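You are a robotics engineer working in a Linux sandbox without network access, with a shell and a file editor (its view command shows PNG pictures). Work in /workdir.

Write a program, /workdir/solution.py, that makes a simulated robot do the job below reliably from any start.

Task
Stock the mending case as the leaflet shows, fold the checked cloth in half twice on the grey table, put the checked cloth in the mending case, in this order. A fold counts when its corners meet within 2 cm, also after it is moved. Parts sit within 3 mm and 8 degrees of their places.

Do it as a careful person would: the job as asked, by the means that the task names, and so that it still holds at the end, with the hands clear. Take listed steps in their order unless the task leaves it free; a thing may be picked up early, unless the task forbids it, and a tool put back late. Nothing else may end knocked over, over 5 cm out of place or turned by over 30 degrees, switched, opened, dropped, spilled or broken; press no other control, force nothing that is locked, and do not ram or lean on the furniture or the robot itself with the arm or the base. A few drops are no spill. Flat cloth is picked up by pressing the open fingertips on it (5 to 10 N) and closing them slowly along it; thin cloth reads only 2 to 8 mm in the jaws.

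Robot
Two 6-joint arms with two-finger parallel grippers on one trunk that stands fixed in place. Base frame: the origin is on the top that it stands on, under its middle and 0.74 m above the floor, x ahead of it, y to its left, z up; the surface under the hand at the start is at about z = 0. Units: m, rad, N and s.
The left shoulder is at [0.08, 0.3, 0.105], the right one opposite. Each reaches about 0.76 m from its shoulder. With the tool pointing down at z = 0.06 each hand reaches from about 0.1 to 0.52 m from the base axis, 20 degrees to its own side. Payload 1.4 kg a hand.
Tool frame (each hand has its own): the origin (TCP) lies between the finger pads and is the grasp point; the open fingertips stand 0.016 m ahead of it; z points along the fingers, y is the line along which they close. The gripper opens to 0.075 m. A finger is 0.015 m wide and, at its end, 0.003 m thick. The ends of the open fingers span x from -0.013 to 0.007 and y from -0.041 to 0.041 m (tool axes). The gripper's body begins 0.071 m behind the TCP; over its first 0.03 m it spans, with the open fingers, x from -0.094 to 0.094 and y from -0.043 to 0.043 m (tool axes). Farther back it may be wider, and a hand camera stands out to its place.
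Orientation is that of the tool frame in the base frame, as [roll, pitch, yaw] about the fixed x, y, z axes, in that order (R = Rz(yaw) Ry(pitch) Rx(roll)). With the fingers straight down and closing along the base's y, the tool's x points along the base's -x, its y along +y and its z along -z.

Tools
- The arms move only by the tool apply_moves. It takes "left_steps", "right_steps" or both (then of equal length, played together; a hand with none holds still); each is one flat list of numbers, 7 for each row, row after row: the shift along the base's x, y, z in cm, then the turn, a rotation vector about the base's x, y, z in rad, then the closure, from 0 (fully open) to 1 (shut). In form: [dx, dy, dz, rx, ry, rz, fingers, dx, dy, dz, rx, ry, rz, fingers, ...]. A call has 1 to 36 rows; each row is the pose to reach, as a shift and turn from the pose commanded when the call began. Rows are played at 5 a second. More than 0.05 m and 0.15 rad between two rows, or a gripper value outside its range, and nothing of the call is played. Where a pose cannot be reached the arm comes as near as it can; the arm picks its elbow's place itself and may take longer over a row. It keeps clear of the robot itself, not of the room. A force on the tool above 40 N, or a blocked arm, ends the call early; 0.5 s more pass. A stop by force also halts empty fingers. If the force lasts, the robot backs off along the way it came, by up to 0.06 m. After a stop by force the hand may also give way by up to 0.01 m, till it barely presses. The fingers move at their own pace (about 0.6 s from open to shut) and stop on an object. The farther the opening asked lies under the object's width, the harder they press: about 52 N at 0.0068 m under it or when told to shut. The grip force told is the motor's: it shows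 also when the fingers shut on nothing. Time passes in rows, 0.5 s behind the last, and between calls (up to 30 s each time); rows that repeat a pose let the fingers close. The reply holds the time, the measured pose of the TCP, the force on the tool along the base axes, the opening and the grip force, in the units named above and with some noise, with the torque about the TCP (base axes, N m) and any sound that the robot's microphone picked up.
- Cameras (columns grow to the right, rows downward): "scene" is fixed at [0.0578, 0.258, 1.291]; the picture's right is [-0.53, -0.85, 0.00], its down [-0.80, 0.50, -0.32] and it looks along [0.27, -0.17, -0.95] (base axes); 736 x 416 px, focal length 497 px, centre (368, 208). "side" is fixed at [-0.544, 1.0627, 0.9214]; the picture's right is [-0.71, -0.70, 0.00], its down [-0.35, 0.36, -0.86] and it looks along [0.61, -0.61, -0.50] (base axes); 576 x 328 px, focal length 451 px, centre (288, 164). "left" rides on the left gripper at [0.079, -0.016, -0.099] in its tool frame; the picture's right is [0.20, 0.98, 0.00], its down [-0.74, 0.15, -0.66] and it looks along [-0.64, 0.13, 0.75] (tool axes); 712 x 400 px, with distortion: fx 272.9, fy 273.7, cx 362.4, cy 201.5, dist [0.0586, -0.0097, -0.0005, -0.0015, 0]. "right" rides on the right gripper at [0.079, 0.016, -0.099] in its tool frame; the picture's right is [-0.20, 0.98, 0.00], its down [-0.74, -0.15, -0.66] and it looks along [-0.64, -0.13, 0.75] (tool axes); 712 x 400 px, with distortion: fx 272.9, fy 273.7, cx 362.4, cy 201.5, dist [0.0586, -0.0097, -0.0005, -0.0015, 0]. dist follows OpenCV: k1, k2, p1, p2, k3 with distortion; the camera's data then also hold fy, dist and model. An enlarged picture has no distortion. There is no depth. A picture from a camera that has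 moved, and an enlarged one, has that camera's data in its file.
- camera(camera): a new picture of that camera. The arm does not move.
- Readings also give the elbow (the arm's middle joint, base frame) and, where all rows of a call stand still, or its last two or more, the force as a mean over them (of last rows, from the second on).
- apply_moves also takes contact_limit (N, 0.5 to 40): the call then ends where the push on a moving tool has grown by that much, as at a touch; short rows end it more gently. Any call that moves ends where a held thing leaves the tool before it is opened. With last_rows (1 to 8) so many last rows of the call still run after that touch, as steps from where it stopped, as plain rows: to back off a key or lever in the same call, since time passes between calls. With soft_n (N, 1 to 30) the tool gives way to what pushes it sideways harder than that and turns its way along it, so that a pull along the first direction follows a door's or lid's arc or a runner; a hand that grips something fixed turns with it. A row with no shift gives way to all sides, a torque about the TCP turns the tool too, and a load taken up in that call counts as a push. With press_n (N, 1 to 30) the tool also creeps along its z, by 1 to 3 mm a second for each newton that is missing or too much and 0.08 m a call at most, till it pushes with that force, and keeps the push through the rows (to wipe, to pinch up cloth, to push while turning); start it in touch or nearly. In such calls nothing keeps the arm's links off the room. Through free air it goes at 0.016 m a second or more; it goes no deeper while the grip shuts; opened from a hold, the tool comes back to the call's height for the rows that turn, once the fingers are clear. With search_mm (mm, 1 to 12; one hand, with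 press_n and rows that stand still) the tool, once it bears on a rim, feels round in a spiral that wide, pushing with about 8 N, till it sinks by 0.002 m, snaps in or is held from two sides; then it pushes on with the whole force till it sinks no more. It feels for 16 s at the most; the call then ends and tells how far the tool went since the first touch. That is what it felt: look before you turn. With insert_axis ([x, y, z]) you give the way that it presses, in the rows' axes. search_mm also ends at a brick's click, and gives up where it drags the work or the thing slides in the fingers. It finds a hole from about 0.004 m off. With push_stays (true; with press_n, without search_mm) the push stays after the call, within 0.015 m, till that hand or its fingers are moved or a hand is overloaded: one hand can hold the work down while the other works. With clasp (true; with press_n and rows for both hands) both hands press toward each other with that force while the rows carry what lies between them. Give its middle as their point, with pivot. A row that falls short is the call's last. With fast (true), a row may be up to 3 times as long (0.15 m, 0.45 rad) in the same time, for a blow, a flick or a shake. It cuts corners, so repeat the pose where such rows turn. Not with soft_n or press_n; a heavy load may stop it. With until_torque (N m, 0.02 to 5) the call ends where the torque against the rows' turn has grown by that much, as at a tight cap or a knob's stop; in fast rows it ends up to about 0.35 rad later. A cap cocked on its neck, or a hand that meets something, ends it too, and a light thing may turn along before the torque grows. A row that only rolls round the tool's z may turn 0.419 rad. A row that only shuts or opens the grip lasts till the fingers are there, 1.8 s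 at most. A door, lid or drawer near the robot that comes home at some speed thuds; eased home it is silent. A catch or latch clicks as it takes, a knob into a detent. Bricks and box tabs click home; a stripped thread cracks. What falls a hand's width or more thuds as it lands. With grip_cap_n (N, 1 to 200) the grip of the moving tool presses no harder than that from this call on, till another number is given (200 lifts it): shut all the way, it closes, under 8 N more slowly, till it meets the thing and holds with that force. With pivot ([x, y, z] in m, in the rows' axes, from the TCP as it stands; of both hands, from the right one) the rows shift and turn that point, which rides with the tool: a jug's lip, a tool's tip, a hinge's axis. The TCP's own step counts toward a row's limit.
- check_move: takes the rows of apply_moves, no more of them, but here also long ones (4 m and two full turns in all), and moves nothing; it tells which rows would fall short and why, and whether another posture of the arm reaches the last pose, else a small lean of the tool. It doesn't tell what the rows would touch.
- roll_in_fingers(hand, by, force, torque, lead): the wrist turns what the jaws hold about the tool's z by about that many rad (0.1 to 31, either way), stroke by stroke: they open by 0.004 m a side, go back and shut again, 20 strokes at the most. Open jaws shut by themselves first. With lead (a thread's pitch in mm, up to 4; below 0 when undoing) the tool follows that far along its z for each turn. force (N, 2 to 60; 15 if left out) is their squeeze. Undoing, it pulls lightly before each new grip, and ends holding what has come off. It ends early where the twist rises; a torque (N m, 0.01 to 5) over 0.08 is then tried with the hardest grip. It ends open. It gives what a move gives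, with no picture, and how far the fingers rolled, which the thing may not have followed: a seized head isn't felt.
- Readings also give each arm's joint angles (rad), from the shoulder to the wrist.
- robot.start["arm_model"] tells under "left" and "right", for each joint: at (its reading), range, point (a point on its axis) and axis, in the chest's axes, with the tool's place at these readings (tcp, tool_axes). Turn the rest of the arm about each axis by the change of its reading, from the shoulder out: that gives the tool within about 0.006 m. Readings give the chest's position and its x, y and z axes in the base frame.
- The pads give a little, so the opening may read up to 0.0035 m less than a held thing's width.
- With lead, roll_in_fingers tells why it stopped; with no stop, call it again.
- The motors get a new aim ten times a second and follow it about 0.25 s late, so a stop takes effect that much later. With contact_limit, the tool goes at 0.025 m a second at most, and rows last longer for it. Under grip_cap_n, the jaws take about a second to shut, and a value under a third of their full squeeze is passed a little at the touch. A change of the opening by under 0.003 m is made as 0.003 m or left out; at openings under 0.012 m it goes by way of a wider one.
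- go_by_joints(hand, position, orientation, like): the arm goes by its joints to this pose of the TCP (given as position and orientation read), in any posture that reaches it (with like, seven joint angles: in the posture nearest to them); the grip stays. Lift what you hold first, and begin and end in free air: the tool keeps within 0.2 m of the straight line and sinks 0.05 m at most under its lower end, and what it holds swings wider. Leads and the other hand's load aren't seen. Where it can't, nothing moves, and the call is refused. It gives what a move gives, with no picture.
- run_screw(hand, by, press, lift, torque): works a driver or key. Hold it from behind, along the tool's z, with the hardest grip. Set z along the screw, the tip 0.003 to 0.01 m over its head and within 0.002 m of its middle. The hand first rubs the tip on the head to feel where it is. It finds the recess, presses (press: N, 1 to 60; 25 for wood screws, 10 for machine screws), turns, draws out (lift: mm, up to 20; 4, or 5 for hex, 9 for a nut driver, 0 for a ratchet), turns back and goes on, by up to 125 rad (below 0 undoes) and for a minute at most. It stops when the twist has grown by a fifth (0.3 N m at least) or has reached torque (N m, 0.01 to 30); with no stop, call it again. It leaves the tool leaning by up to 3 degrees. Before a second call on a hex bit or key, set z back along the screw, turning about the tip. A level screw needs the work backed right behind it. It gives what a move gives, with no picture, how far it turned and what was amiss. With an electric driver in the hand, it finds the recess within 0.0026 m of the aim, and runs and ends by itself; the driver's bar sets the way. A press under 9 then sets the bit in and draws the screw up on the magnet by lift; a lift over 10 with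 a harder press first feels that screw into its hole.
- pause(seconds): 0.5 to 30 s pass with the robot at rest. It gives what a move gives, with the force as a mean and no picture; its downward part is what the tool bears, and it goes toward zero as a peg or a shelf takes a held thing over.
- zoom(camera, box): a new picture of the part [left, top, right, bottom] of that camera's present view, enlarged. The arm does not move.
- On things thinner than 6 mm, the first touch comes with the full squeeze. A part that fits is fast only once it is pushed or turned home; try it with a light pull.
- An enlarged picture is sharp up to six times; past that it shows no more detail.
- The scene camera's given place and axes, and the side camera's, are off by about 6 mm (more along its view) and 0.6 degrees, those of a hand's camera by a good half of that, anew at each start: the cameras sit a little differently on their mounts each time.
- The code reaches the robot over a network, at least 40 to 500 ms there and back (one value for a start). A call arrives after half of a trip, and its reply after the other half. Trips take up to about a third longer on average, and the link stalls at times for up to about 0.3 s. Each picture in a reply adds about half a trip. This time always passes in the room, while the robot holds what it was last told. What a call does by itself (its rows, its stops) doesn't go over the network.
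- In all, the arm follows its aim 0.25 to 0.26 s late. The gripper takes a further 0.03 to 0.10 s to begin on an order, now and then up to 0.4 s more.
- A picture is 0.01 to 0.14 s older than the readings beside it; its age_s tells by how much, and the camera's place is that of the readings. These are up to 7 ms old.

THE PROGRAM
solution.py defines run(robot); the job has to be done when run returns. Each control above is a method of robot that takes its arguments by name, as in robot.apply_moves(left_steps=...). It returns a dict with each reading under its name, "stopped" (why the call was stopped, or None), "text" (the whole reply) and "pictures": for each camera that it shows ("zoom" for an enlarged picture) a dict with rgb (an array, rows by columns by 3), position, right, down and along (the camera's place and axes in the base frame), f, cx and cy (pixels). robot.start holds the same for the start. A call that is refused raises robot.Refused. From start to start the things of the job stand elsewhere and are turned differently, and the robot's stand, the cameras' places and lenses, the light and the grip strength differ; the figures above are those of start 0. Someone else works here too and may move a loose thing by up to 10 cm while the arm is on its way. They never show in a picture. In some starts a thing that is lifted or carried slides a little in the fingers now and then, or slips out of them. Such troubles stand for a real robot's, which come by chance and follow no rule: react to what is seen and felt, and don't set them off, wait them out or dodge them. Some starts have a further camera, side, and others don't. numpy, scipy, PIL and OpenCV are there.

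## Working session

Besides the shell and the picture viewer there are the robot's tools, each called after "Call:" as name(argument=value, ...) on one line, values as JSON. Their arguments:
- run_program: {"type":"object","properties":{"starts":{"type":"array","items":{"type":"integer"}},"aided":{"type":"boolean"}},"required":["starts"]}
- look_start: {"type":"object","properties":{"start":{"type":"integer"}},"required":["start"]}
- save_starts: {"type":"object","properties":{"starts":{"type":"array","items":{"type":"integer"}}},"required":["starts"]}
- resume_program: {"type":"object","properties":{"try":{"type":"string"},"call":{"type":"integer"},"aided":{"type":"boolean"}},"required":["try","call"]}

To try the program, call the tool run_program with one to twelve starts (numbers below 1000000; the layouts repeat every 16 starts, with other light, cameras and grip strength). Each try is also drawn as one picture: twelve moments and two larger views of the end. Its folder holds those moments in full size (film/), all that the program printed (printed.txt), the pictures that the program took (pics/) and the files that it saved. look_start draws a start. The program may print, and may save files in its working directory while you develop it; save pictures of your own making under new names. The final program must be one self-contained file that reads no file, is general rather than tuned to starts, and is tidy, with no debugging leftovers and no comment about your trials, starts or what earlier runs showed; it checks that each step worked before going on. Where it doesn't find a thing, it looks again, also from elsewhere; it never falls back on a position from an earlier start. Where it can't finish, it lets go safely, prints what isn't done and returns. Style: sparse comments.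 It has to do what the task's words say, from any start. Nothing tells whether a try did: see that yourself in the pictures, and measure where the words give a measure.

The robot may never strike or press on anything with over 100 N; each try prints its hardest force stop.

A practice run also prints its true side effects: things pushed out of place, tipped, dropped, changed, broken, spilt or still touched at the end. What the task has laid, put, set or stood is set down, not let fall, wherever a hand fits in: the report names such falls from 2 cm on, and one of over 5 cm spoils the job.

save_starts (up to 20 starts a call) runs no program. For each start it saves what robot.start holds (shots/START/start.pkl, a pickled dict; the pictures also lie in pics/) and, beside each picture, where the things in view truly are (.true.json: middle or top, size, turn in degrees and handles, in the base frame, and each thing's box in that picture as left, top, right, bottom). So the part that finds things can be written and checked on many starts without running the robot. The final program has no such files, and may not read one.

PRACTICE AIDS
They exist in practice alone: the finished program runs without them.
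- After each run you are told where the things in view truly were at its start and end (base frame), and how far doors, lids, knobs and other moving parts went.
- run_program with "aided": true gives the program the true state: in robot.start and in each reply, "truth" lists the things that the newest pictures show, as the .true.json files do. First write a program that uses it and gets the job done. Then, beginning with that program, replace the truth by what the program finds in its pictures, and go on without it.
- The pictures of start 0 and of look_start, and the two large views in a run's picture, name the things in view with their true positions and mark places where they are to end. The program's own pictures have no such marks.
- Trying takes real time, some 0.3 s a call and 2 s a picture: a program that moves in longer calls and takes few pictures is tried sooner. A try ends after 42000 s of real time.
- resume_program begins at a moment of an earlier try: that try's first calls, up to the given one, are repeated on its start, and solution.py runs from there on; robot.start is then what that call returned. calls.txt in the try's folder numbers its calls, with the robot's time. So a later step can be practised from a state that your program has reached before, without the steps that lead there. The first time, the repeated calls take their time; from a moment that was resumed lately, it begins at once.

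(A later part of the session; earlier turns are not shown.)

View /workdir/v/a.png

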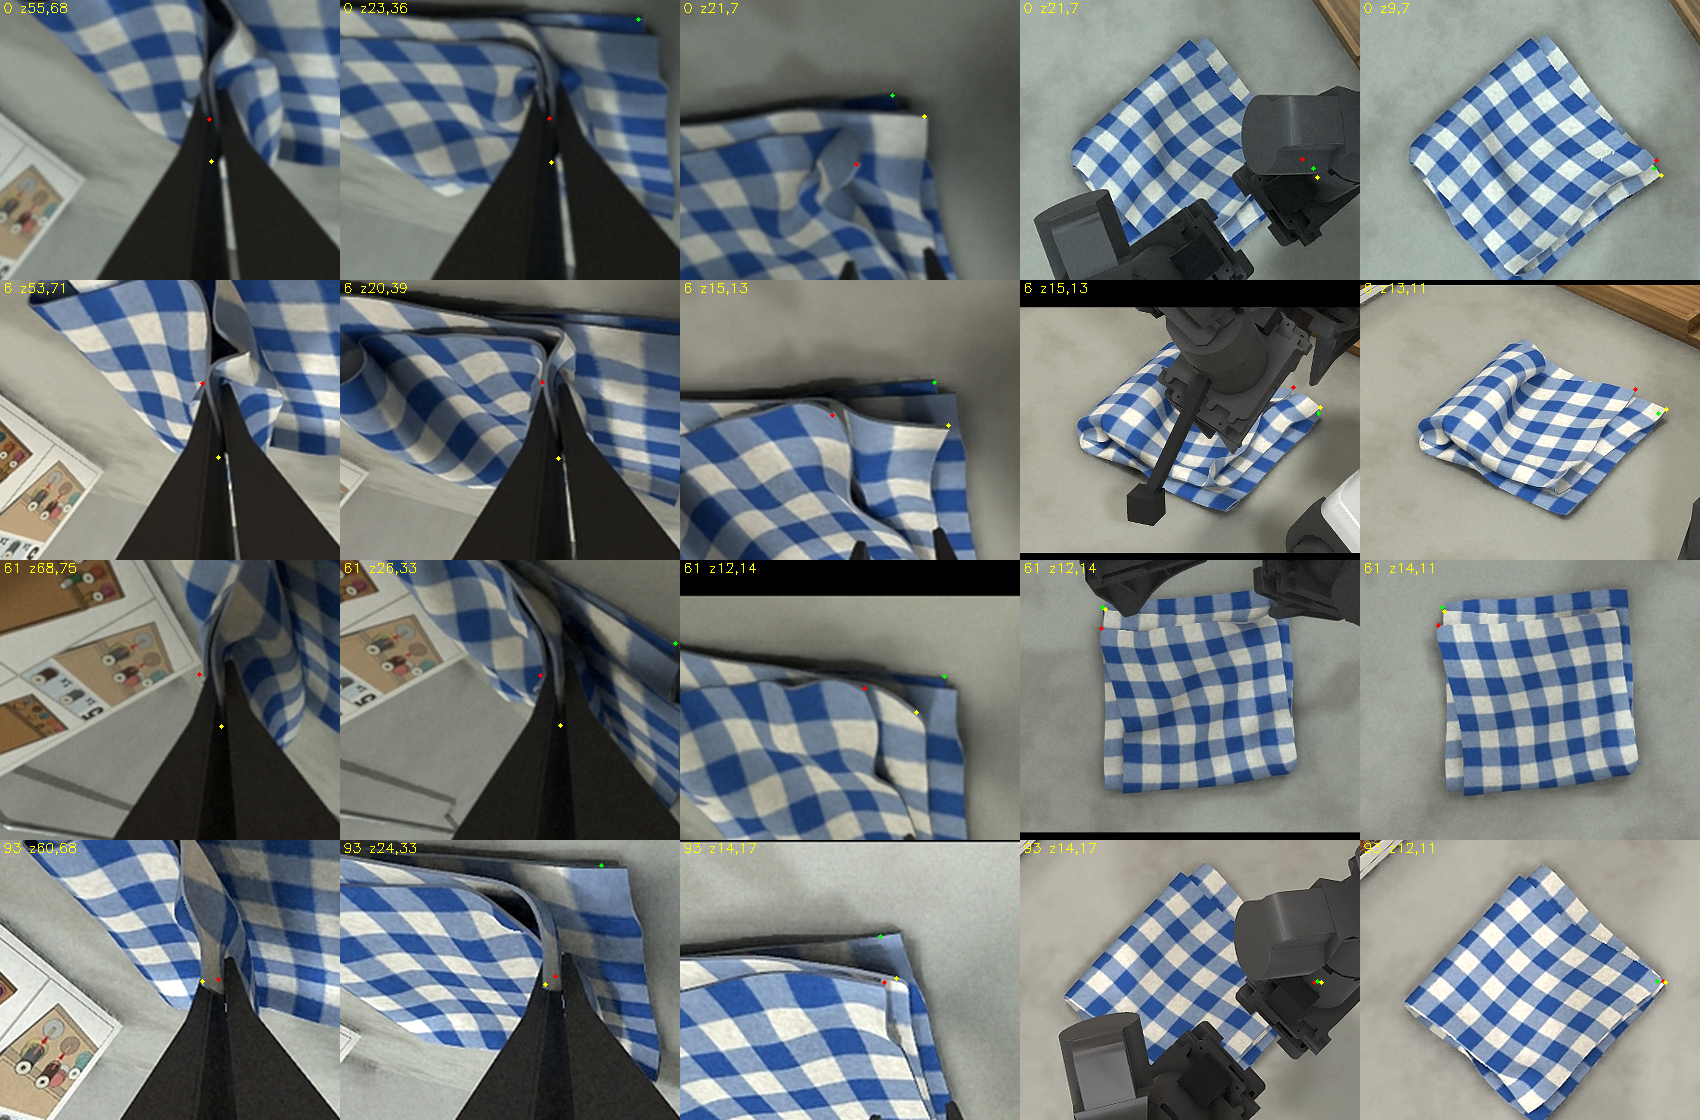

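```bash
cd /workdir && cat > f7.py <<'E'
import sys,os,re,numpy as np
f=lambda v:','.join('%d'%x for x in v)
for r in sorted(os.listdir('runs')):
    if not re.match(sys.argv[1],r): continue
    o=[];g=None
    for l in open(f'runs/{r}/log.txt'):
        w=l.split()[2:]
        if w[:1]==['GAP'] and len(w)==3: g=w[2]
        if w[:1]==['cloth'] and '@' in l:
            m=re.search(r'@\S+ 3:(\S+) 2:(\S+) 1:(\S+) \| max (\d+)',l); C=np.array([[0,0,0]]+[[float(x) for x in m[k].split(',')] for k in (3,2,1)]); C-=C[1:3].mean(0)
            o.append(f'0:{f(C[0])} 3:{f(C[3])} 1:{f(C[1])} M{m[4]}')
    if o: print(r[:3],r[9:].ljust(3),'g',g,o[0].ljust(42),'|',o[-1] if len(o)>1 else '')
E
python3 f7.py '14[123]'
```

```text
141 0   g 3.1 0:0,0,5 3:-6,-1,4 1:2,-2,0 M9              | 0:0,-1,7 3:1,3,6 1:-2,-1,0 M9
141 13  g 2.4 0:13,-14,2 3:-5,0,5 1:2,-1,0 M23           | 0:-31,-6,0 3:-1,5,6 1:-1,-1,0 M33
141 2   g 2.5 0:0,4,6 3:-4,1,5 1:3,0,0 M9                | 0:0,-5,8 3:4,0,8 1:-1,-2,0 M11
141 29  g 3.2 0:-29,6,9 3:-6,3,21 1:3,6,0 M34            | 0:13,20,17 3:7,8,21 1:3,-5,0 M33
141 45  g 3.4 0:-2,-3,6 3:5,-7,7 1:5,-2,0 M15            | 0:-12,-1,11 3:-9,-5,7 1:-4,-4,0 M20
141 61  g 3.0 0:4,6,9 3:0,4,10 1:3,-1,0 M13              | 0:-1,-8,11 3:4,-3,10 1:-1,-2,0 M15
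141 9   g 3.2 0:-6,1,7 3:3,-7,7 1:4,-1,0 M12             | 0:6,-3,13 3:-1,-3,10 1:-2,-4,0 M15
142 32  g 3.3 0:7,-7,4 3:-9,8,6 1:3,-1,0 M22             | 0:-1,-8,8 3:10,5,8 1:-2,-3,0 M17
142 33  g 2.9 0:-11,7,10 3:-5,-3,8 1:4,0,0 M19           | 0:8,5,11 3:1,2,9 1:-2,-3,0 M17
142 34  g 3.4 0:-24,14,17 3:-4,-1,9 1:2,-1,0 M35         | 0:4,15,17 3:0,4,9 1:-2,-1,0 M24
142 35  g 2.6 0:0,14,5 3:12,0,12 1:3,1,0 M20             | 0:7,-10,7 3:-2,-12,12 1:0,-1,-1 M17
142 36  g 3.4 0:0,1,11 3:8,-1,9 1:5,-3,0 M16             | 0:-6,-8,16 3:0,-10,10 1:-3,-4,0 M22
142 37  g 2.4 0:3,2,6 3:-4,0,4 1:3,-1,0 M8               | 0:3,-3,6 3:0,3,5 1:-1,-2,0 M8
142 38  g 3.2 0:0,10,23 3:-2,0,10 1:3,0,0 M25            | 0:12,-11,21 3:5,0,14 1:-1,-3,0 M27
142 39  g 3.2 0:-5,0,9 3:-2,-2,9 1:5,0,0 M14             | 0:5,3,12 3:3,2,11 1:-3,-5,0 M17
142 40  g 3.2 0:-4,12,9 3:8,6,13 1:3,0,0 M18             | 0:-4,-5,15 3:-5,-9,14 1:-2,-2,0 M19
142 41  g 2.4 0:-1,-5,8 3:-10,0,5 1:1,1,0 M12            | 0:6,-1,9 3:14,6,6 1:0,-1,0 M17
142 42  g 3.0 0:3,-1,11 3:0,5,11 1:2,0,0 M13             | 0:-4,-6,13 3:8,-3,11 1:-1,-1,0 M15
142 43  g 3.4 0:2,-5,8 3:1,-4,5 1:4,-2,0 M12             | 0:-12,-4,10 3:-4,-5,5 1:-2,-1,0 M19
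143 0   g 3.1 0:6,-6,7 3:-6,-3,5 1:2,-2,0 M13            | 
143 109 g 3.0 0:-2,6,15 3:-3,3,9 1:3,1,0 M17             | 
143 125 g 3.3 0:3,17,33 3:-7,30,19 1:5,0,0 M38           | 
143 13  g 1.8 0:12,-4,9 3:6,2,6 1:3,-2,0 M19             | 
143 2   g 3.1 0:6,2,13 3:11,1,10 1:2,-1,0 M17            | 
143 29  g 3.2 0:3,0,11 3:6,-1,9 1:2,-1,0 M12             | 
143 45  g 3.4 0:-4,-11,8 3:0,-8,6 1:5,-2,0 M16           | 
143 6   g 2.5 0:31,-4,12 3:-6,0,10 1:3,-1,0 M37          | 
143 61  g 2.1 0:20,-5,12 3:7,0,9 1:2,-1,0 M25            | 
143 77  g 3.2 0:-2,13,11 3:-2,5,13 1:3,0,0 M18           | 
143 9   g 3.2 0:23,7,11 3:-4,0,17 1:2,1,0 M28            | 
143 93  g 2.7 0:-2,0,10 3:-4,-1,9 1:3,1,0 M13            | 
```

```bash
cd /workdir && cat f5.py; python3 f5.py | cut -c1-150 | tail -75
```

```text
import sys,os,re,numpy as np
R=[]
vec=lambda ws:np.array([[float(x) for x in w.split(',')] for w in ws if w!='|'])
for r in sorted(os.listdir('runs')):
    if not re.match(sys.argv[1],r) or not os.path.exists(f'runs/{r}/log.txt'): continue
    P=S=g=None
    for l in open(f'runs/{r}/log.txt'):
        w=l.split()[2:]
        if w[:2]==['now','pressed']: P=vec(w[2:])
        if w[:2]==['now','shut']: S=vec(w[2:])
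        if w[:1]==['GAP'] and len(w)>2: g=w[2]
        if w[:1]==['cloth'] and '@' in l and P is not None and S is not None:
            m=re.search(r'@\S+ 3:(\S+) 2:(\S+) 1:(\S+) \| max (\d+)',l); d=vec(m.groups()[:3])
            if np.linalg.norm(P[0]-P[5])>80: break
            f=lambda v:','.join('%d'%x for x in v)
            R.append(((P[5]-P[0])[1],f"{r[:3]}/{r[9:]:3} in {f((P[5]-P[[0,3]])[:,1])} dp {f((P[[0,3]]-P[5])[:,0]+20)} g{g} shut0 {f((S[0]-S[5])[[0,2]])} 3 {f((S[3]-S[5])[[0,2]])} -> z {-d[2,2]:.0f},{d[0,2]-d[2,2]:.0f} sp {f(d[0,:2])} M{m[4]}")); break
for _,t in sorted(R): print(t)Traceback (most recent call last):
  File "/workdir/f5.py", line 5, in <module>
    if not re.match(sys.argv[1],r) or not os.path.exists(f'runs/{r}/log.txt'): continue
                    ~~~~~~~~^^^
IndexError: list index out of range
```

```bash
cd /workdir && python3 f5.py '1(0[3-9]|[1-4][0-9])' | cut -c1-150
```

```text
104/141 in 11,24 dp 20,31 g2.9 shut0 4,16 3 3,4 -> z 3,16 sp 0,-16 M30
105/157 in 20,24 dp 36,21 g3.2 shut0 5,-1 3 7,11 -> z 8,4 sp -2,-8 M17
105/45  in 20,25 dp 37,24 g2.9 shut0 3,8 3 5,6 -> z 9,12 sp -8,6 M22
105/109 in 21,23 dp 37,24 g2.2 shut0 4,9 3 6,26 -> z 6,3 sp -8,5 M14
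105/189 in 21,22 dp 35,23 g1.9 shut0 3,-2 3 3,-1 -> z 7,9 sp -1,9 M20
135/0   in 21,22 dp 38,25 g3.1 shut0 3,12 3 4,25 -> z 6,7 sp -26,-19 M32
143/0   in 21,21 dp 37,24 g3.1 shut0 3,11 3 6,25 -> z 8,6 sp -13,3 M13
105/141 in 22,26 dp 35,26 g2.5 shut0 11,8 3 3,24 -> z 10,7 sp -1,-5 M13
142/32  in 22,23 dp 38,25 g3.3 shut0 4,13 3 5,23 -> z 4,6 sp -16,15 M22
142/37  in 22,23 dp 36,24 g2.4 shut0 3,13 3 4,25 -> z 6,4 sp -7,-2 M8
143/6   in 22,21 dp 39,25 g2.5 shut0 4,8 3 5,25 -> z 12,10 sp -37,5 M37
103/77  in 23,26 dp 37,25 g3.2 shut0 3,13 3 1,18 -> z 4,3 sp 2,-3 M19
104/0   in 23,16 dp 37,25 g3.1 shut0 2,8 3 4,16 -> z 9,7 sp 0,4 M11
104/13  in 23,27 dp 32,31 g2.4 shut0 5,23 3 6,27 -> z 8,7 sp -6,-1 M11
135/6   in 23,28 dp 38,24 g3.2 shut0 6,5 3 12,12 -> z 8,8 sp 7,-4 M13
141/9   in 23,25 dp 36,23 g3.2 shut0 3,12 3 2,22 -> z 7,7 sp 9,-8 M12
143/77  in 23,26 dp 37,24 g3.2 shut0 2,15 3 2,21 -> z 12,14 sp 0,-8 M18
143/9   in 23,24 dp 37,27 g3.2 shut0 1,1 3 3,6 -> z 12,18 sp -27,-7 M28
103/61  in 24,23 dp 36,23 g3.3 shut0 3,14 3 1,18 -> z 5,3 sp -1,-12 M12
104/6   in 24,32 dp 38,24 g2.7 shut0 6,11 3 9,20 -> z 6,4 sp -5,-2 M15
105/173 in 24,29 dp 35,25 g2.9 shut0 8,11 3 8,15 -> z 12,10 sp -5,-5 M14
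105/2   in 24,29 dp 30,15 g2.8 shut0 1,2 3 3,10 -> z 6,10 sp 27,-11 M29
135/9   in 24,27 dp 36,28 g2.6 shut0 3,12 3 4,23 -> z 8,6 sp -10,-4 M18
138/17  in 24,27 dp 36,24 g2.4 shut0 9,10 3 7,21 -> z 9,0 sp -3,0 M45
139/17  in 24,28 dp 36,25 g3.1 shut0 5,12 3 4,22 -> z 1,2 sp 14,-11 M33
141/61  in 24,22 dp 36,22 g3.0 shut0 4,9 3 4,25 -> z 9,10 sp -5,-2 M13
142/33  in 24,27 dp 40,27 g2.9 shut0 4,15 3 4,23 -> z 10,8 sp 6,-10 M19
142/38  in 24,24 dp 38,27 g3.2 shut0 7,2 3 5,7 -> z 23,10 sp -2,-10 M25
142/42  in 24,19 dp 36,23 g3.0 shut0 2,1 3 2,5 -> z 12,12 sp -3,7 M13
143/61  in 24,23 dp 36,24 g2.1 shut0 5,11 3 5,25 -> z 13,10 sp -13,5 M25
103/9   in 25,27 dp 37,28 g3.1 shut0 3,10 3 2,12 -> z 7,7 sp -1,-10 M13
104/125 in 25,28 dp 35,23 g3.3 shut0 4,8 3 8,16 -> z 7,7 sp 5,-3 M10
105/93  in 25,29 dp 33,20 g2.3 shut0 5,9 3 3,8 -> z 16,13 sp 4,2 M17
141/0   in 25,24 dp 36,26 g3.1 shut0 3,12 3 5,25 -> z 5,4 sp -6,-1 M9
141/13  in 25,26 dp 35,22 g2.4 shut0 3,12 3 5,23 -> z 3,6 sp -18,14 M23
142/40  in 25,28 dp 38,24 g3.2 shut0 7,0 3 6,5 -> z 10,14 sp 13,-6 M18
142/41  in 25,27 dp 37,27 g2.4 shut0 5,11 3 8,21 -> z 9,6 sp -9,6 M12
143/109 in 25,28 dp 39,28 g3.0 shut0 5,12 3 4,21 -> z 16,10 sp -1,-3 M17
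143/125 in 25,27 dp 35,22 g3.3 shut0 9,4 3 12,9 -> z 34,20 sp -10,13 M38
143/13  in 25,23 dp 37,24 g1.8 shut0 3,7 3 4,16 -> z 9,6 sp -6,7 M19
143/93  in 25,31 dp 35,22 g2.7 shut0 3,10 3 11,14 -> z 11,10 sp -2,-1 M13
104/109 in 26,27 dp 38,27 g3.0 shut0 3,11 3 4,25 -> z 7,5 sp -15,2 M15
104/157 in 26,27 dp 36,22 g3.4 shut0 17,5 3 6,20 -> z 8,4 sp -8,-16 M23
104/93  in 26,29 dp 36,24 g3.4 shut0 16,5 3 6,20 -> z 12,4 sp 22,-23 M42
135/13  in 26,29 dp 34,23 g1.8 shut0 5,6 3 10,18 -> z 8,8 sp -3,-2 M9
135/45  in 26,24 dp 37,23 g2.7 shut0 3,10 3 3,18 -> z 2,0 sp -4,3 M18
140/17  in 26,30 dp 37,25 g3.1 shut0 9,7 3 6,22 -> z 12,5 sp 5,-11 M34
141/29  in 26,32 dp 33,20 g3.2 shut0 6,4 3 14,-3 -> z 9,21 sp 23,-3 M34
141/45  in 26,27 dp 36,22 g3.4 shut0 7,7 3 6,20 -> z 6,7 sp 7,-4 M15
142/34  in 26,30 dp 34,22 g3.4 shut0 14,5 3 6,20 -> z 17,9 sp 20,-15 M35
142/39  in 26,30 dp 35,22 g3.2 shut0 11,7 3 13,16 -> z 9,9 sp 3,-2 M14
143/29  in 26,28 dp 36,21 g3.2 shut0 5,6 3 7,17 -> z 12,10 sp 3,-1 M12
143/45  in 26,28 dp 36,22 g3.4 shut0 14,-1 3 12,16 -> z 9,7 sp 5,3 M16
103/29  in 27,28 dp 35,22 g2.1 shut0 3,10 3 4,18 -> z 7,6 sp -5,-2 M12
103/45  in 27,29 dp 37,26 g3.4 shut0 16,5 3 6,22 -> z 10,6 sp 1,-6 M15
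141/2   in 27,27 dp 33,21 g2.5 shut0 1,10 3 3,22 -> z 6,5 sp -5,-3 M9
142/36  in 27,30 dp 34,19 g3.4 shut0 14,-3 3 11,9 -> z 11,9 sp 8,-2 M16
142/43  in 27,27 dp 37,22 g3.4 shut0 7,7 3 6,22 -> z 8,5 sp -1,1 M12
103/2   in 28,30 dp 32,20 g3.1 shut0 8,6 3 5,17 -> z 8,6 sp 3,0 M13
142/35  in 28,31 dp 34,22 g2.6 shut0 4,6 3 10,15 -> z 6,13 sp 13,-14 M20
143/2   in 28,31 dp 31,19 g3.1 shut0 14,-4 3 7,18 -> z 13,10 sp 5,-1 M17
135/2   in 29,31 dp 32,19 g3.4 shut0 13,-4 3 9,16 -> z 9,8 sp 3,0 M12
```

```bash
cd /workdir && cp src/7_cloth.py old/7_cloth_v9.py
cat > e.py <<'E'
from ed import *
f='7_cloth.py'
sub(f,'''    def aim_at_other_end(self):''','''    def tool(self, arm, onward, height, tilt=0., opening=0.):
        deeper, hanging = T['deeper'] * (arm is self.rig.right), np.clip((height - .04) / .12, 0, 1)
        return super().tool(arm, onward + deeper * (1 - hanging), height - deeper * hanging, tilt, opening)

    def aim_at_other_end(self):''')
sub(f,'''        gaps = np.array([.008, .02, .035, .05, .05])
        self.rig.play({arm: ([self.tool(arm, short - .85 * gap, .008, 0, gap) for gap in gaps], gaps) for arm in self.arms})
''','''        gaps = np.array([0, 0, 0, .006, .012, .02, .028, .036, .044, .05, .05])
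        left, right = self.arms
        self.rig.play({left: ([self.tool(left, short - .85 * gap, .008, 0, gap) for gap in gaps], gaps),
                       right: ([right.pressing(self.tool(right, short - gap, 0, .01, gap), min(2 * row, 5)) for row, gap in enumerate(gaps)], gaps)})
''')
sub(f,'''                return self.tool(arm, depth - opening, height, -.03, gap)
''','''                return self.tool(arm, depth - opening, height, -.03 if arm is self.rig.left else T['ptilt'], gap)
''')
sub(f,"T = dict(roll=1,","T = dict(deeper=.022, ptilt=0, roll=1,")
E
python3 e.py; cat > x/var.py <<'E'
VAR={n:dict(look=1,deeper=d) for n,d in ((13,.018),(29,.018),(45,.024),(61,.024),(77,.030),(93,.030))}
E
python3 bx.py x/var.py x/c19.py && python3 -u mock.py 13 2>&1 | grep -v "pinch'"
```

```text
2510 lines
== 13
5 3s  TIGHT r ['go_to_any', 'gets_to', 'travel', 'follow'] -29 [ 0.15 -0.72  0.29] own 153 range 0.22
17 31s  slide [0.3    0.0743 0.    ] -0.2 left right [0.26 0.18 0.27 0.2 ] [ 0.26 -0.06  0.22 -0.03] expect sheet [303.  71.] 0.04 [340. 340.] 0.93
66 150s  slide [0.285  0.0393 0.    ] -1.5708 left right [0.32 0.21 0.4  0.04] [ 0.32 -0.03  0.16  0.04] expect sheet [288.  40.] -1.50 [166. 333.] 1.00
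```

Call:
run_program(starts=[13,29,45,61,77,93], aided=true)

```text
start 13: the program ran to its end; ended at 305 s after 198 calls; force stops 0; side effects: none; picture: runs/144_start13/film.png
truly, at the start (base frame, m): cotton spool middle [0.056, -0.473, 0.017], turned -27.0 degrees; cotton spool middle [0.288, -0.62, 0.017], turned 107.0 degrees; cotton spool middle [0.468, -0.498, 0.017], turned 150.0 degrees; cotton spool middle [0.14, -0.47, 0.017], turned 128.0 degrees; cotton spool middle [0.198, -0.545, 0.017], turned -156.0 degrees; pin pot middle [0.396, -0.567, 0.013], turned 113.0 degrees; thimble middle [0.585, -0.343, 0.011], turned 150.0 degrees; needle tube middle [0.487, -0.581, 0.031], turned -117.0 degrees; tape measure middle [0.256, -0.475, 0.008], turned 70.0 degrees; checked cloth middle [0.334, 0.066, 0.001], its own corners [[0.168, 0.244, 0.002], [0.159, -0.089, 0.001], [0.491, -0.105, 0.001], [0.5, 0.229, 0.001]], 100% lying open; grey table top [0.298, -0.07, 0.0], turned -90.0 degrees; mending case top [0.391, -0.292, 0.005], turned -90.0 degrees; mending kit leaflet middle [0.613, 0.055, 0.143], turned -87.0 degrees
truly, at the end (base frame, m): cotton spool middle [0.056, -0.473, 0.017], turned -27.0 degrees; cotton spool middle [0.288, -0.62, 0.017], turned 107.0 degrees; cotton spool middle [0.468, -0.498, 0.017], turned 150.0 degrees; cotton spool middle [0.198, -0.545, 0.017], turned -156.0 degrees; pin pot middle [0.396, -0.567, 0.013], turned 113.0 degrees; thimble middle [0.585, -0.343, 0.011], turned 150.0 degrees; needle tube middle [0.487, -0.581, 0.031], turned -117.0 degrees; tape measure middle [0.256, -0.475, 0.008], turned 70.0 degrees; checked cloth middle [0.333, 0.077, 0.005], its own corners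 [[0.249, -0.007, 0.01], [0.267, -0.007, 0.001], [0.253, 0.006, 0.001], [0.262, -0.011, 0.01]], 27% lying open; grey table top [0.298, -0.07, 0.0], turned -90.0 degrees; mending case top [0.391, -0.292, 0.005], turned -90.0 degrees; mending case middle [0.348, -0.292, 0.017], turned -90.0 degrees; mending kit leaflet middle [0.613, 0.055, 0.143], turned -87.0 degrees

start 29: the program ran to its end; ended at 289 s after 194 calls; force stops 0; side effects: none; picture: runs/144_start29/film.png
truly, at the start (base frame, m): cotton spool middle [0.056, -0.473, 0.017], turned -27.0 degrees; cotton spool middle [0.288, -0.62, 0.017], turned 107.0 degrees; cotton spool middle [0.468, -0.498, 0.017], turned 150.0 degrees; cotton spool middle [0.14, -0.47, 0.017], turned 128.0 degrees; cotton spool middle [0.198, -0.545, 0.017], turned -156.0 degrees; pin pot middle [0.396, -0.567, 0.013], turned 113.0 degrees; thimble middle [0.585, -0.343, 0.011], turned 150.0 degrees; needle tube middle [0.487, -0.581, 0.031], turned -117.0 degrees; tape measure middle [0.256, -0.475, 0.008], turned 70.0 degrees; checked cloth middle [0.334, 0.066, 0.001], its own corners [[0.168, 0.244, 0.002], [0.159, -0.089, 0.001], [0.491, -0.105, 0.001], [0.5, 0.229, 0.001]], 100% lying open; grey table top [0.298, -0.07, 0.0], turned -90.0 degrees; mending case top [0.391, -0.292, 0.005], turned -90.0 degrees; mending kit leaflet middle [0.613, 0.055, 0.143], turned -87.0 degrees
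truly, at the end (base frame, m): cotton spool middle [0.056, -0.473, 0.017], turned -27.0 degrees; cotton spool middle [0.288, -0.62, 0.017], turned 107.0 degrees; cotton spool middle [0.468, -0.498, 0.017], turned 150.0 degrees; cotton spool middle [0.14, -0.47, 0.017], turned 128.0 degrees; cotton spool middle [0.198, -0.545, 0.017], turned -156.0 degrees; pin pot middle [0.396, -0.567, 0.013], turned 113.0 degrees; thimble middle [0.585, -0.343, 0.011], turned 150.0 degrees; needle tube middle [0.487, -0.581, 0.031], turned -117.0 degrees; tape measure middle [0.256, -0.475, 0.008], turned 70.0 degrees; checked cloth middle [0.337, 0.079, 0.007], its own corners [[0.303, -0.015, 0.013], [0.296, -0.025, 0.001], [0.286, -0.019, 0.003], [0.305, -0.026, 0.01]], 28% lying open; grey table top [0.298, -0.07, 0.0], turned -90.0 degrees; mending case top [0.391, -0.292, 0.005], turned -90.0 degrees; mending case middle [0.348, -0.292, 0.017], turned -90.0 degrees; mending kit leaflet middle [0.613, 0.055, 0.143], turned -87.0 degrees

start 45: the program ran to its end; ended at 293 s after 198 calls; force stops 0; side effects: none; picture: runs/144_start45/film.png
truly, at the start (base frame, m): cotton spool middle [0.056, -0.473, 0.017], turned -27.0 degrees; cotton spool middle [0.288, -0.62, 0.017], turned 107.0 degrees; cotton spool middle [0.468, -0.498, 0.017], turned 150.0 degrees; cotton spool middle [0.14, -0.47, 0.017], turned 128.0 degrees; cotton spool middle [0.198, -0.545, 0.017], turned -156.0 degrees; pin pot middle [0.396, -0.567, 0.013], turned 113.0 degrees; thimble middle [0.585, -0.343, 0.011], turned 150.0 degrees; needle tube middle [0.487, -0.581, 0.031], turned -117.0 degrees; tape measure middle [0.256, -0.475, 0.008], turned 70.0 degrees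; checked cloth middle [0.334, 0.066, 0.001], its own corners [[0.168, 0.244, 0.002], [0.159, -0.089, 0.001], [0.491, -0.105, 0.001], [0.5, 0.229, 0.001]], 100% lying open; grey table top [0.298, -0.07, 0.0], turned -90.0 degrees; mending case top [0.391, -0.292, 0.005], turned -90.0 degrees; mending kit leaflet middle [0.613, 0.055, 0.143], turned -87.0 degrees
truly, at the end (base frame, m): cotton spool middle [0.056, -0.473, 0.017], turned -27.0 degrees; cotton spool middle [0.288, -0.62, 0.017], turned 107.0 degrees; cotton spool middle [0.468, -0.498, 0.017], turned 150.0 degrees; pin pot middle [0.396, -0.567, 0.013], turned 113.0 degrees; thimble middle [0.585, -0.343, 0.011], turned 150.0 degrees; needle tube middle [0.487, -0.581, 0.031], turned -117.0 degrees; tape measure middle [0.256, -0.475, 0.008], turned 70.0 degrees; checked cloth middle [0.367, 0.099, 0.006], its own corners [[0.308, 0.007, 0.015], [0.299, 0.008, 0.001], [0.284, 0.061, 0.003], [0.309, 0.004, 0.002]], 27% lying open; grey table top [0.298, -0.07, 0.0], turned -90.0 degrees; mending case top [0.391, -0.292, 0.005], turned -90.0 degrees; mending case middle [0.348, -0.292, 0.017], turned -90.0 degrees; mending kit leaflet middle [0.613, 0.055, 0.143], turned -87.0 degrees

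start 61: the program ran to its end; ended at 294 s after 197 calls; force stops 0; side effects: none; picture: runs/144_start61/film.png
truly, at the start (base frame, m): cotton spool middle [0.056, -0.473, 0.017], turned -27.0 degrees; cotton spool middle [0.288, -0.62, 0.017], turned 107.0 degrees; cotton spool middle [0.468, -0.498, 0.017], turned 150.0 degrees; cotton spool middle [0.14, -0.47, 0.017], turned 128.0 degrees; cotton spool middle [0.198, -0.545, 0.017], turned -156.0 degrees; pin pot middle [0.396, -0.567, 0.013], turned 113.0 degrees; thimble middle [0.585, -0.343, 0.011], turned 150.0 degrees; needle tube middle [0.487, -0.581, 0.031], turned -117.0 degrees; tape measure middle [0.256, -0.475, 0.008], turned 70.0 degrees; checked cloth middle [0.334, 0.066, 0.001], its own corners [[0.168, 0.244, 0.002], [0.159, -0.089, 0.001], [0.491, -0.105, 0.001], [0.5, 0.229, 0.001]], 100% lying open; grey table top [0.298, -0.07, 0.0], turned -90.0 degrees; mending case top [0.391, -0.292, 0.005], turned -90.0 degrees; mending kit leaflet middle [0.613, 0.055, 0.143], turned -87.0 degrees
truly, at the end (base frame, m): cotton spool middle [0.056, -0.473, 0.017], turned -27.0 degrees; cotton spool middle [0.288, -0.62, 0.017], turned 107.0 degrees; cotton spool middle [0.468, -0.498, 0.017], turned 150.0 degrees; cotton spool middle [0.14, -0.47, 0.017], turned 128.0 degrees; cotton spool middle [0.198, -0.545, 0.017], turned -156.0 degrees; pin pot middle [0.396, -0.567, 0.013], turned 113.0 degrees; thimble middle [0.585, -0.343, 0.011], turned 150.0 degrees; needle tube middle [0.487, -0.581, 0.031], turned -117.0 degrees; tape measure middle [0.256, -0.475, 0.008], turned 70.0 degrees; checked cloth middle [0.335, 0.094, 0.007], its own corners [[0.298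, -0.01, 0.013], [0.289, -0.007, 0.001], [0.275, 0.009, 0.003], [0.293, -0.009, 0.005]], 27% lying open; grey table top [0.298, -0.07, 0.0], turned -90.0 degrees; mending case top [0.391, -0.292, 0.005], turned -90.0 degrees; mending case middle [0.348, -0.292, 0.017], turned -90.0 degrees; mending kit leaflet middle [0.613, 0.055, 0.143], turned -87.0 degrees

start 77: the program ran to its end; ended at 276 s after 195 calls; force stops 0; side effects: none; picture: runs/144_start77/film.png
truly, at the start (base frame, m): cotton spool middle [0.056, -0.473, 0.017], turned -27.0 degrees; cotton spool middle [0.288, -0.62, 0.017], turned 107.0 degrees; cotton spool middle [0.468, -0.498, 0.017], turned 150.0 degrees; cotton spool middle [0.14, -0.47, 0.017], turned 128.0 degrees; cotton spool middle [0.198, -0.545, 0.017], turned -156.0 degrees; pin pot middle [0.396, -0.567, 0.013], turned 113.0 degrees; thimble middle [0.585, -0.343, 0.011], turned 150.0 degrees; needle tube middle [0.487, -0.581, 0.031], turned -117.0 degrees; tape measure middle [0.256, -0.475, 0.008], turned 70.0 degrees; checked cloth middle [0.334, 0.066, 0.001], its own corners [[0.168, 0.244, 0.002], [0.159, -0.089, 0.001], [0.491, -0.105, 0.001], [0.5, 0.229, 0.001]], 100% lying open; grey table top [0.298, -0.07, 0.0], turned -90.0 degrees; mending case top [0.391, -0.292, 0.005], turned -90.0 degrees; mending kit leaflet middle [0.613, 0.055, 0.143], turned -87.0 degrees
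truly, at the end (base frame, m): cotton spool middle [0.056, -0.473, 0.017], turned -27.0 degrees; cotton spool middle [0.288, -0.62, 0.017], turned 107.0 degrees; cotton spool middle [0.468, -0.498, 0.017], turned 150.0 degrees; cotton spool middle [0.198, -0.545, 0.017], turned -156.0 degrees; pin pot middle [0.396, -0.567, 0.013], turned 113.0 degrees; thimble middle [0.585, -0.343, 0.011], turned 150.0 degrees; needle tube middle [0.487, -0.581, 0.031], turned -117.0 degrees; tape measure middle [0.256, -0.475, 0.008], turned 70.0 degrees; checked cloth middle [0.32, 0.067, 0.005], its own corners [[0.242, -0.019, 0.015], [0.251, -0.017, 0.001], [0.24, -0.007, 0.002], [0.251, -0.022, 0.007]], 27% lying open; grey table top [0.298, -0.07, 0.0], turned -90.0 degrees; mending case top [0.391, -0.292, 0.005], turned -90.0 degrees; mending case middle [0.348, -0.292, 0.017], turned -90.0 degrees; mending kit leaflet middle [0.613, 0.055, 0.143], turned -87.0 degrees

start 93: the program ran to its end; ended at 286 s after 200 calls; force stops 0; side effects: none; picture: runs/144_start93/film.png
truly, at the start (base frame, m): cotton spool middle [0.056, -0.473, 0.017], turned -27.0 degrees; cotton spool middle [0.288, -0.62, 0.017], turned 107.0 degrees; cotton spool middle [0.468, -0.498, 0.017], turned 150.0 degrees; cotton spool middle [0.14, -0.47, 0.017], turned 128.0 degrees; cotton spool middle [0.198, -0.545, 0.017], turned -156.0 degrees; pin pot middle [0.396, -0.567, 0.013], turned 113.0 degrees; thimble middle [0.585, -0.343, 0.011], turned 150.0 degrees; needle tube middle [0.487, -0.581, 0.031], turned -117.0 degrees; tape measure middle [0.256, -0.475, 0.008], turned 70.0 degrees; checked cloth middle [0.334, 0.066, 0.001], its own corners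 [[0.168, 0.244, 0.002], [0.159, -0.089, 0.001], [0.491, -0.105, 0.001], [0.5, 0.229, 0.001]], 100% lying open; grey table top [0.298, -0.07, 0.0], turned -90.0 degrees; mending case top [0.391, -0.292, 0.005], turned -90.0 degrees; mending kit leaflet middle [0.613, 0.055, 0.143], turned -87.0 degrees
truly, at the end (base frame, m): cotton spool middle [0.056, -0.473, 0.017], turned -27.0 degrees; cotton spool middle [0.288, -0.62, 0.017], turned 107.0 degrees; cotton spool middle [0.468, -0.498, 0.017], turned 150.0 degrees; cotton spool middle [0.14, -0.47, 0.017], turned 128.0 degrees; cotton spool middle [0.198, -0.545, 0.017], turned -156.0 degrees; pin pot middle [0.396, -0.567, 0.013], turned 113.0 degrees; thimble middle [0.585, -0.343, 0.011], turned 150.0 degrees; needle tube middle [0.487, -0.581, 0.031], turned -117.0 degrees; tape measure middle [0.256, -0.475, 0.008], turned 70.0 degrees; checked cloth middle [0.34, 0.075, 0.005], its own corners [[0.278, -0.018, 0.01], [0.266, -0.019, 0.002], [0.253, 0.04, 0.003], [0.287, -0.019, 0.005]], 28% lying open; grey table top [0.298, -0.07, 0.0], turned -90.0 degrees; mending case top [0.391, -0.292, 0.005], turned -90.0 degrees; mending case middle [0.348, -0.292, 0.017], turned -90.0 degrees; mending kit leaflet middle [0.613, 0.055, 0.143], turned -87.0 degrees
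```

```bash
cd /workdir; python3 f5.py 144; python3 f7.py 144; cat > f8.py <<'E'
import sys,os,re,numpy as np
vec=lambda ws:np.array([[float(x) for x in w.split(',')] for w in ws if w!='|'])
f=lambda v:','.join('%d'%x for x in v)
for r in sorted(os.listdir('runs')):
    if not re.match(sys.argv[1],r): continue
    N={};G=[]
    for l in open(f'runs/{r}/log.txt'):
        w=l.split()[2:]
        if w[:1]==['now']: N[w[1]]=vec(w[2:])
        if w[:1]==['GAP']: G.append('/'.join(w[1:]))
        if w[:1]==['cloth'] and '03:' in l: break
    print(r[:3],r[9:],*G,*[f"{k[:2]} L{f(N[k][3]-N[k][4])} R{f(N[k][2]-N[k][5])}" for k in('pressed','shut','down')],'|',*[f"{k[:2]} {f(N[k][3]-N[k][0])}/{f(N[k][2]-N[k][1])}" for k in('wide','open') if k in N],l.split('|')[1])
E
python3 f8.py '14[34]'
```

```text
144/77  in 21,30 dp 38,22 g3.5 shut0 3,0 3 10,14 -> z 14,6 sp 9,-3 M19
144/61  in 24,29 dp 35,15 g3.3 shut0 7,-2 3 5,11 -> z 12,4 sp -5,1 M31
144/93  in 24,30 dp 35,16 g3.4 shut0 6,-1 3 10,9 -> z 8,3 sp 9,-1 M68
144/45  in 26,33 dp 35,17 g3.4 shut0 7,-1 3 1,12 -> z 14,1 sp 1,-3 M62
144/29  in 27,29 dp 35,19 g3.1 shut0 3,5 3 11,8 -> z 12,9 sp 2,-11 M21
144/13  in 28,30 dp 36,19 g3.2 shut0 6,4 3 12,8 -> z 9,9 sp 13,-4 M21
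144 13  g 3.2 0:-11,-6,9 3:2,-10,9 1:7,-6,0 M21          | 
144 29  g 3.1 0:12,7,11 3:14,-4,8 1:5,-3,-1 M21          | 
144 45  g 3.4 0:16,-27,13 3:17,-30,0 1:7,-26,-1 M62      | 
144 61  g 3.3 0:16,-11,11 3:11,-10,3 1:7,-8,-1 M31       | 
144 77  g 3.5 0:-3,-7,13 3:5,-10,5 1:5,-5,0 M19          | 
144 93  g 3.4 0:18,-28,7 3:27,-29,2 1:6,-29,0 M68        | 
143 0 2.9/1.9 pr L17,19,2 R13,-17,-1 sh L0,16,5 R-1,-12,-1 do L-1,15,4 R-1,-13,2 | wi -12,-11,4/-18,-5,3 op -12,-11,4/-18,-5,3  03:-3,-12 z1,3 12:-12,-6 z1,3 
143 109 2.7/2.5 pr L15,16,2 R13,-17,2 sh L1,13,2 R0,-14,1 do L2,13,1 R0,-14,0 | wi -9,-10,6/-9,-4,3 op -9,-10,6/-9,-4,3  03:-1,-11 z1,3 12:0,-4 z1,3 
143 125 2.6/2.6 pr L14,17,3 R12,-19,1 sh L2,13,3 R0,-15,1 do L3,11,2 R-1,-16,0 | wi -6,-13,6/-10,-5,3 op -6,-13,6/-10,-5,3  03:0,-14 z1,2 12:-2,-6 z1,3 
143 13 2.6/2.8 pr L15,17,3 R10,-18,1 sh L0,13,3 R0,-16,1 do L2,12,2 R0,-15,-1 | wi -13,-12,4/-16,-6,4 op -13,-12,4/-16,-6,4  03:-9,-12 z1,5 12:-8,-5 z1,2 
143 2 2.8/2.8 pr L14,18,3 R12,-20,-1 sh L-1,11,3 R-1,-18,-1 do L0,12,2 R-2,-17,-2 | wi -8,-13,5/-13,-5,3 op -8,-13,5/-13,-5,3  03:-1,-13 z1,3 12:-4,-6 z1,3 
143 29 2.9/2.7 pr L15,16,5 R12,-18,0 sh L-1,10,7 R0,-15,0 do L-2,9,4 R0,-16,-1 | wi -10,-15,6/-14,-7,3 op -10,-15,6/-14,-7,3  03:-2,-15 z1,3 12:-6,-7 z1,3 
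143 45 2.7/2.7 pr L16,17,2 R13,-19,2 sh L0,11,5 R1,-15,1 do L0,10,2 R1,-15,1 | wi -9,-15,5/-14,-7,4 op -9,-15,5/-14,-7,4  03:-1,-15 z1,3 12:-8,-7 z1,2 
143 6 2.7/2.5 pr L13,17,2 R14,-16,-1 sh L-2,14,3 R0,-13,0 do L0,11,1 R-1,-14,1 | wi -13,-12,5/-17,-4,4 op -13,-12,5/-17,-4,4  03:-11,-13 z1,4 12:-7,-6 z1,2 
143 61 2.7/2.7 pr L13,19,1 R11,-18,1 sh L-1,14,2 R-1,-13,1 do L0,13,0 R0,-14,0 | wi -13,-12,5/-13,-4,3 op -13,-12,5/-13,-4,3  03:-6,-12 z1,4 12:-7,-5 z1,3 
143 77 2.6/2.6 pr L15,18,2 R13,-16,3 sh L0,12,2 R-1,-12,2 do L1,12,1 R-1,-13,1 | wi -9,-13,5/-12,-5,3 op -9,-13,5/-12,-5,3  03:0,-13 z1,3 12:-3,-5 z1,3 
143 9 2.0/2.6 pr L14,17,4 R15,-15,0 sh L1,10,5 R-1,-11,0 do L3,10,4 R-3,-12,2 | wi -10,-9,4/-12,-2,3 op -10,-9,4/-12,-2,3  03:-3,-9 z1,3 12:-1,-2 z1,3 
143 93 2.1/2.1 pr L15,17,4 R12,-19,1 sh L0,13,6 R1,-17,1 do L1,12,5 R1,-16,1 | wi 0,-13,2/-9,-6,3 op 0,-13,2/-9,-6,3  03:7,-13 z1,1 12:2,-5 z1,2 
144 13 2.8/2.8 pr L14,16,3 R29,-19,0 sh L1,12,3 R10,-19,-1 do L1,11,2 R3,-8,-10 | wi -6,-16,3/-16,-10,2 op -6,-17,3/-15,-9,2  03:2,-18 z1,2 12:-15,-10 z1,2 
144 29 2.7/2.1 pr L15,16,5 R28,-19,0 sh L-1,10,7 R11,-19,-1 do L-3,9,5 R12,-17,-10 | wi -6,-16,4/-17,-6,2 op -6,-16,4/-16,-7,0  03:3,-17 z1,1 12:-14,-7 z1,2 
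144 45 2.7/2.6 pr L15,18,3 R38,-18,1 sh L0,12,3 R24,-18,1 do L-1,10,2 R-8,-8,-5 | wi -5,-17,2/-59,-12,-1 op -5,-17,2/-59,-13,1  03:6,-20 z1,1 12:-59,-13 z2,4 
144 61 2.1/2.7 pr L15,18,1 R34,-18,0 sh L0,13,1 R13,-16,0 do L0,11,2 R9,-15,-11 | wi -9,-18,3/-28,-10,0 op -9,-17,4/-27,-10,0  03:2,-19 z1,2 12:-26,-9 z1,2 
144 77 2.2/2.2 pr L14,17,2 R43,-17,1 sh L0,12,3 R23,-15,2 do L1,12,3 R22,-14,-7 | wi -7,-16,3/-9,-5,0 op -7,-16,3/-10,-5,2  03:7,-18 z1,1 12:-11,-5 z1,3 
144 93 2.7/2.7 pr L15,18,4 R42,-19,0 sh L0,14,5 R23,-18,1 do L0,13,3 R-2,-13,-7 | wi -2,-18,2/-63,-12,-1 op -2,-18,2/-65,-12,0  03:5,-19 z1,1 12:-64,-12 z2,2 
```

```bash
cd /workdir && cp src/7_cloth.py old/7_cloth_v9_interior.py && cp old/7_cloth_v9.py src/7_cloth.py
cat > x/c21.py <<'E'

def truth_now(rig, tag):
    rig.call('camera', camera='scene'); C = true_corners(rig); R = (C - C[1:3].mean(0)) * 1000
    dev('G', tag, *[f'{i}:{R[i,0]:.0f},{R[i,1]:.0f},{R[i,2]:.0f}' for i in (0, 3, 1)], 'M%.0f' % (norm(C[:, None] - C).max() * 1000)); return C

def knead(arm, point, way, stops, force=9):
    """stops: (front, back) fingertip places along way"""
    yaw = heading(np.cross(Z, way)); yaw += PI * (np.cos(yaw - heading(arm.outward(point))) < 0)
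    tool = lambda a, b, h: arm.leaning([at_tip(point + (a + b) / 2 * way + h * Z, hand_down(yaw))])[0]
    a, b = stops[0]; arm.set_opening(a - b); arm.travel(tool(a, b, .045)); arm.settle(tool(a, b, .028))
    rows = [(a, b, h, f) for h, f in ((.02, 0), (.012, 0), (.006, 0), (.004, .4), (.004, .8), (.004, 1), (.004, 1))]
    for s, e in zip(stops, stops[1:]): rows += [(*p, .004, 1) for p in [*np.linspace(s, e, 5)[1:], e, e]]
    a, b = stops[-1]; rows += [(a, b, h, f) for h, f in ((.004, .5), (.005, 0), (.012, 0), (.025, 0), (.045, 0))]
    while rows:
        try: arm.follow([arm.pressing(tool(a, b, h), f * force) for a, b, h, f in rows], [a - b for a, b, _, _ in rows]); rows = []
        except Stopped as s: dev('STOP', s); arm.retake_aim(); arm.withdraw(); rows = []
    arm.look()

def run(robot):
  try:
    n,rig=ready(robot); T.update(now=1,room=1); T.update(VAR.get(n,{})); dev('VAR',VAR.get(n)); virtual_parts(rig); f=Folder(rig)
    f.persist(f.fold_twice); arm = rig.left
    C = truth_now(rig, 'start')
    for k in range(3):
        err = flat(C[1:3].mean(0) - C[0]); d = min(norm(err), .016)
        if norm(err) < .005: break
        way = unit(err); point = rig.room.grounded(C[0] + [.02, .02, 0] + .03 * abs(way))
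        knead(arm, point - d / 2 * way, way, [(.03, -.03), (.03, d - .03), (.03 + d, d - .03)])
        C = truth_now(rig, 'inch %.0f,%.0f' % tuple(d * way[:2] * 1000)); f.survey()
    way = -rot(T['angle'] * Z) @ X
    for k in range(2):
        point = rig.room.grounded(C[0] + (.01 * Y if T['angle'] < .1 else 0)); o, s, q = T['outer'], T['span'], T['close']
        knead(arm, point, way, [(-o, -o - s), (-o - q * s, -o - s), (-o - .003, -o - s)])
        C = truth_now(rig, 'crimp'); f.survey()
  except Exception as e: dev('CRASH',repr(e),[(x.name,x.lineno) for x in traceback.extract_tb(e.__traceback__)])
E
cat > x/var.py <<'E'
VAR={n:dict(angle=a,outer=o,span=s,close=q) for ns,a,o,s,q in (((0,13,29),0,.002,.03,.6),((6,45,61),.78,.004,.04,.6),((2,77,93),0,.005,.042,.55),((9,109,125),.78,.009,.045,.55)) for n in ns}
E
python3 bx.py x/var.py x/c21.py; grep -n "def grounded" -A5 src/*.py
```

```text
2533 lines
src/3_room.py:102:    def grounded(self, points):
src/3_room.py-103-        """The points let down onto the table or the case."""
src/3_room.py-104-        x, y, _ = np.moveaxis(apply(inverse(self.case), points), -1, 0)
src/3_room.py-105-        inside = (CASE_FRONT < x) & (x < CASE_BACK) & (abs(y) < CASE_SIDE)
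src/3_room.py-106-        return flat(points) + np.multiply.outer(inside * np.where(x < TRAY_FRONT, BOARD, TRAY_FLOOR), Z)
src/3_room.py-107-
```

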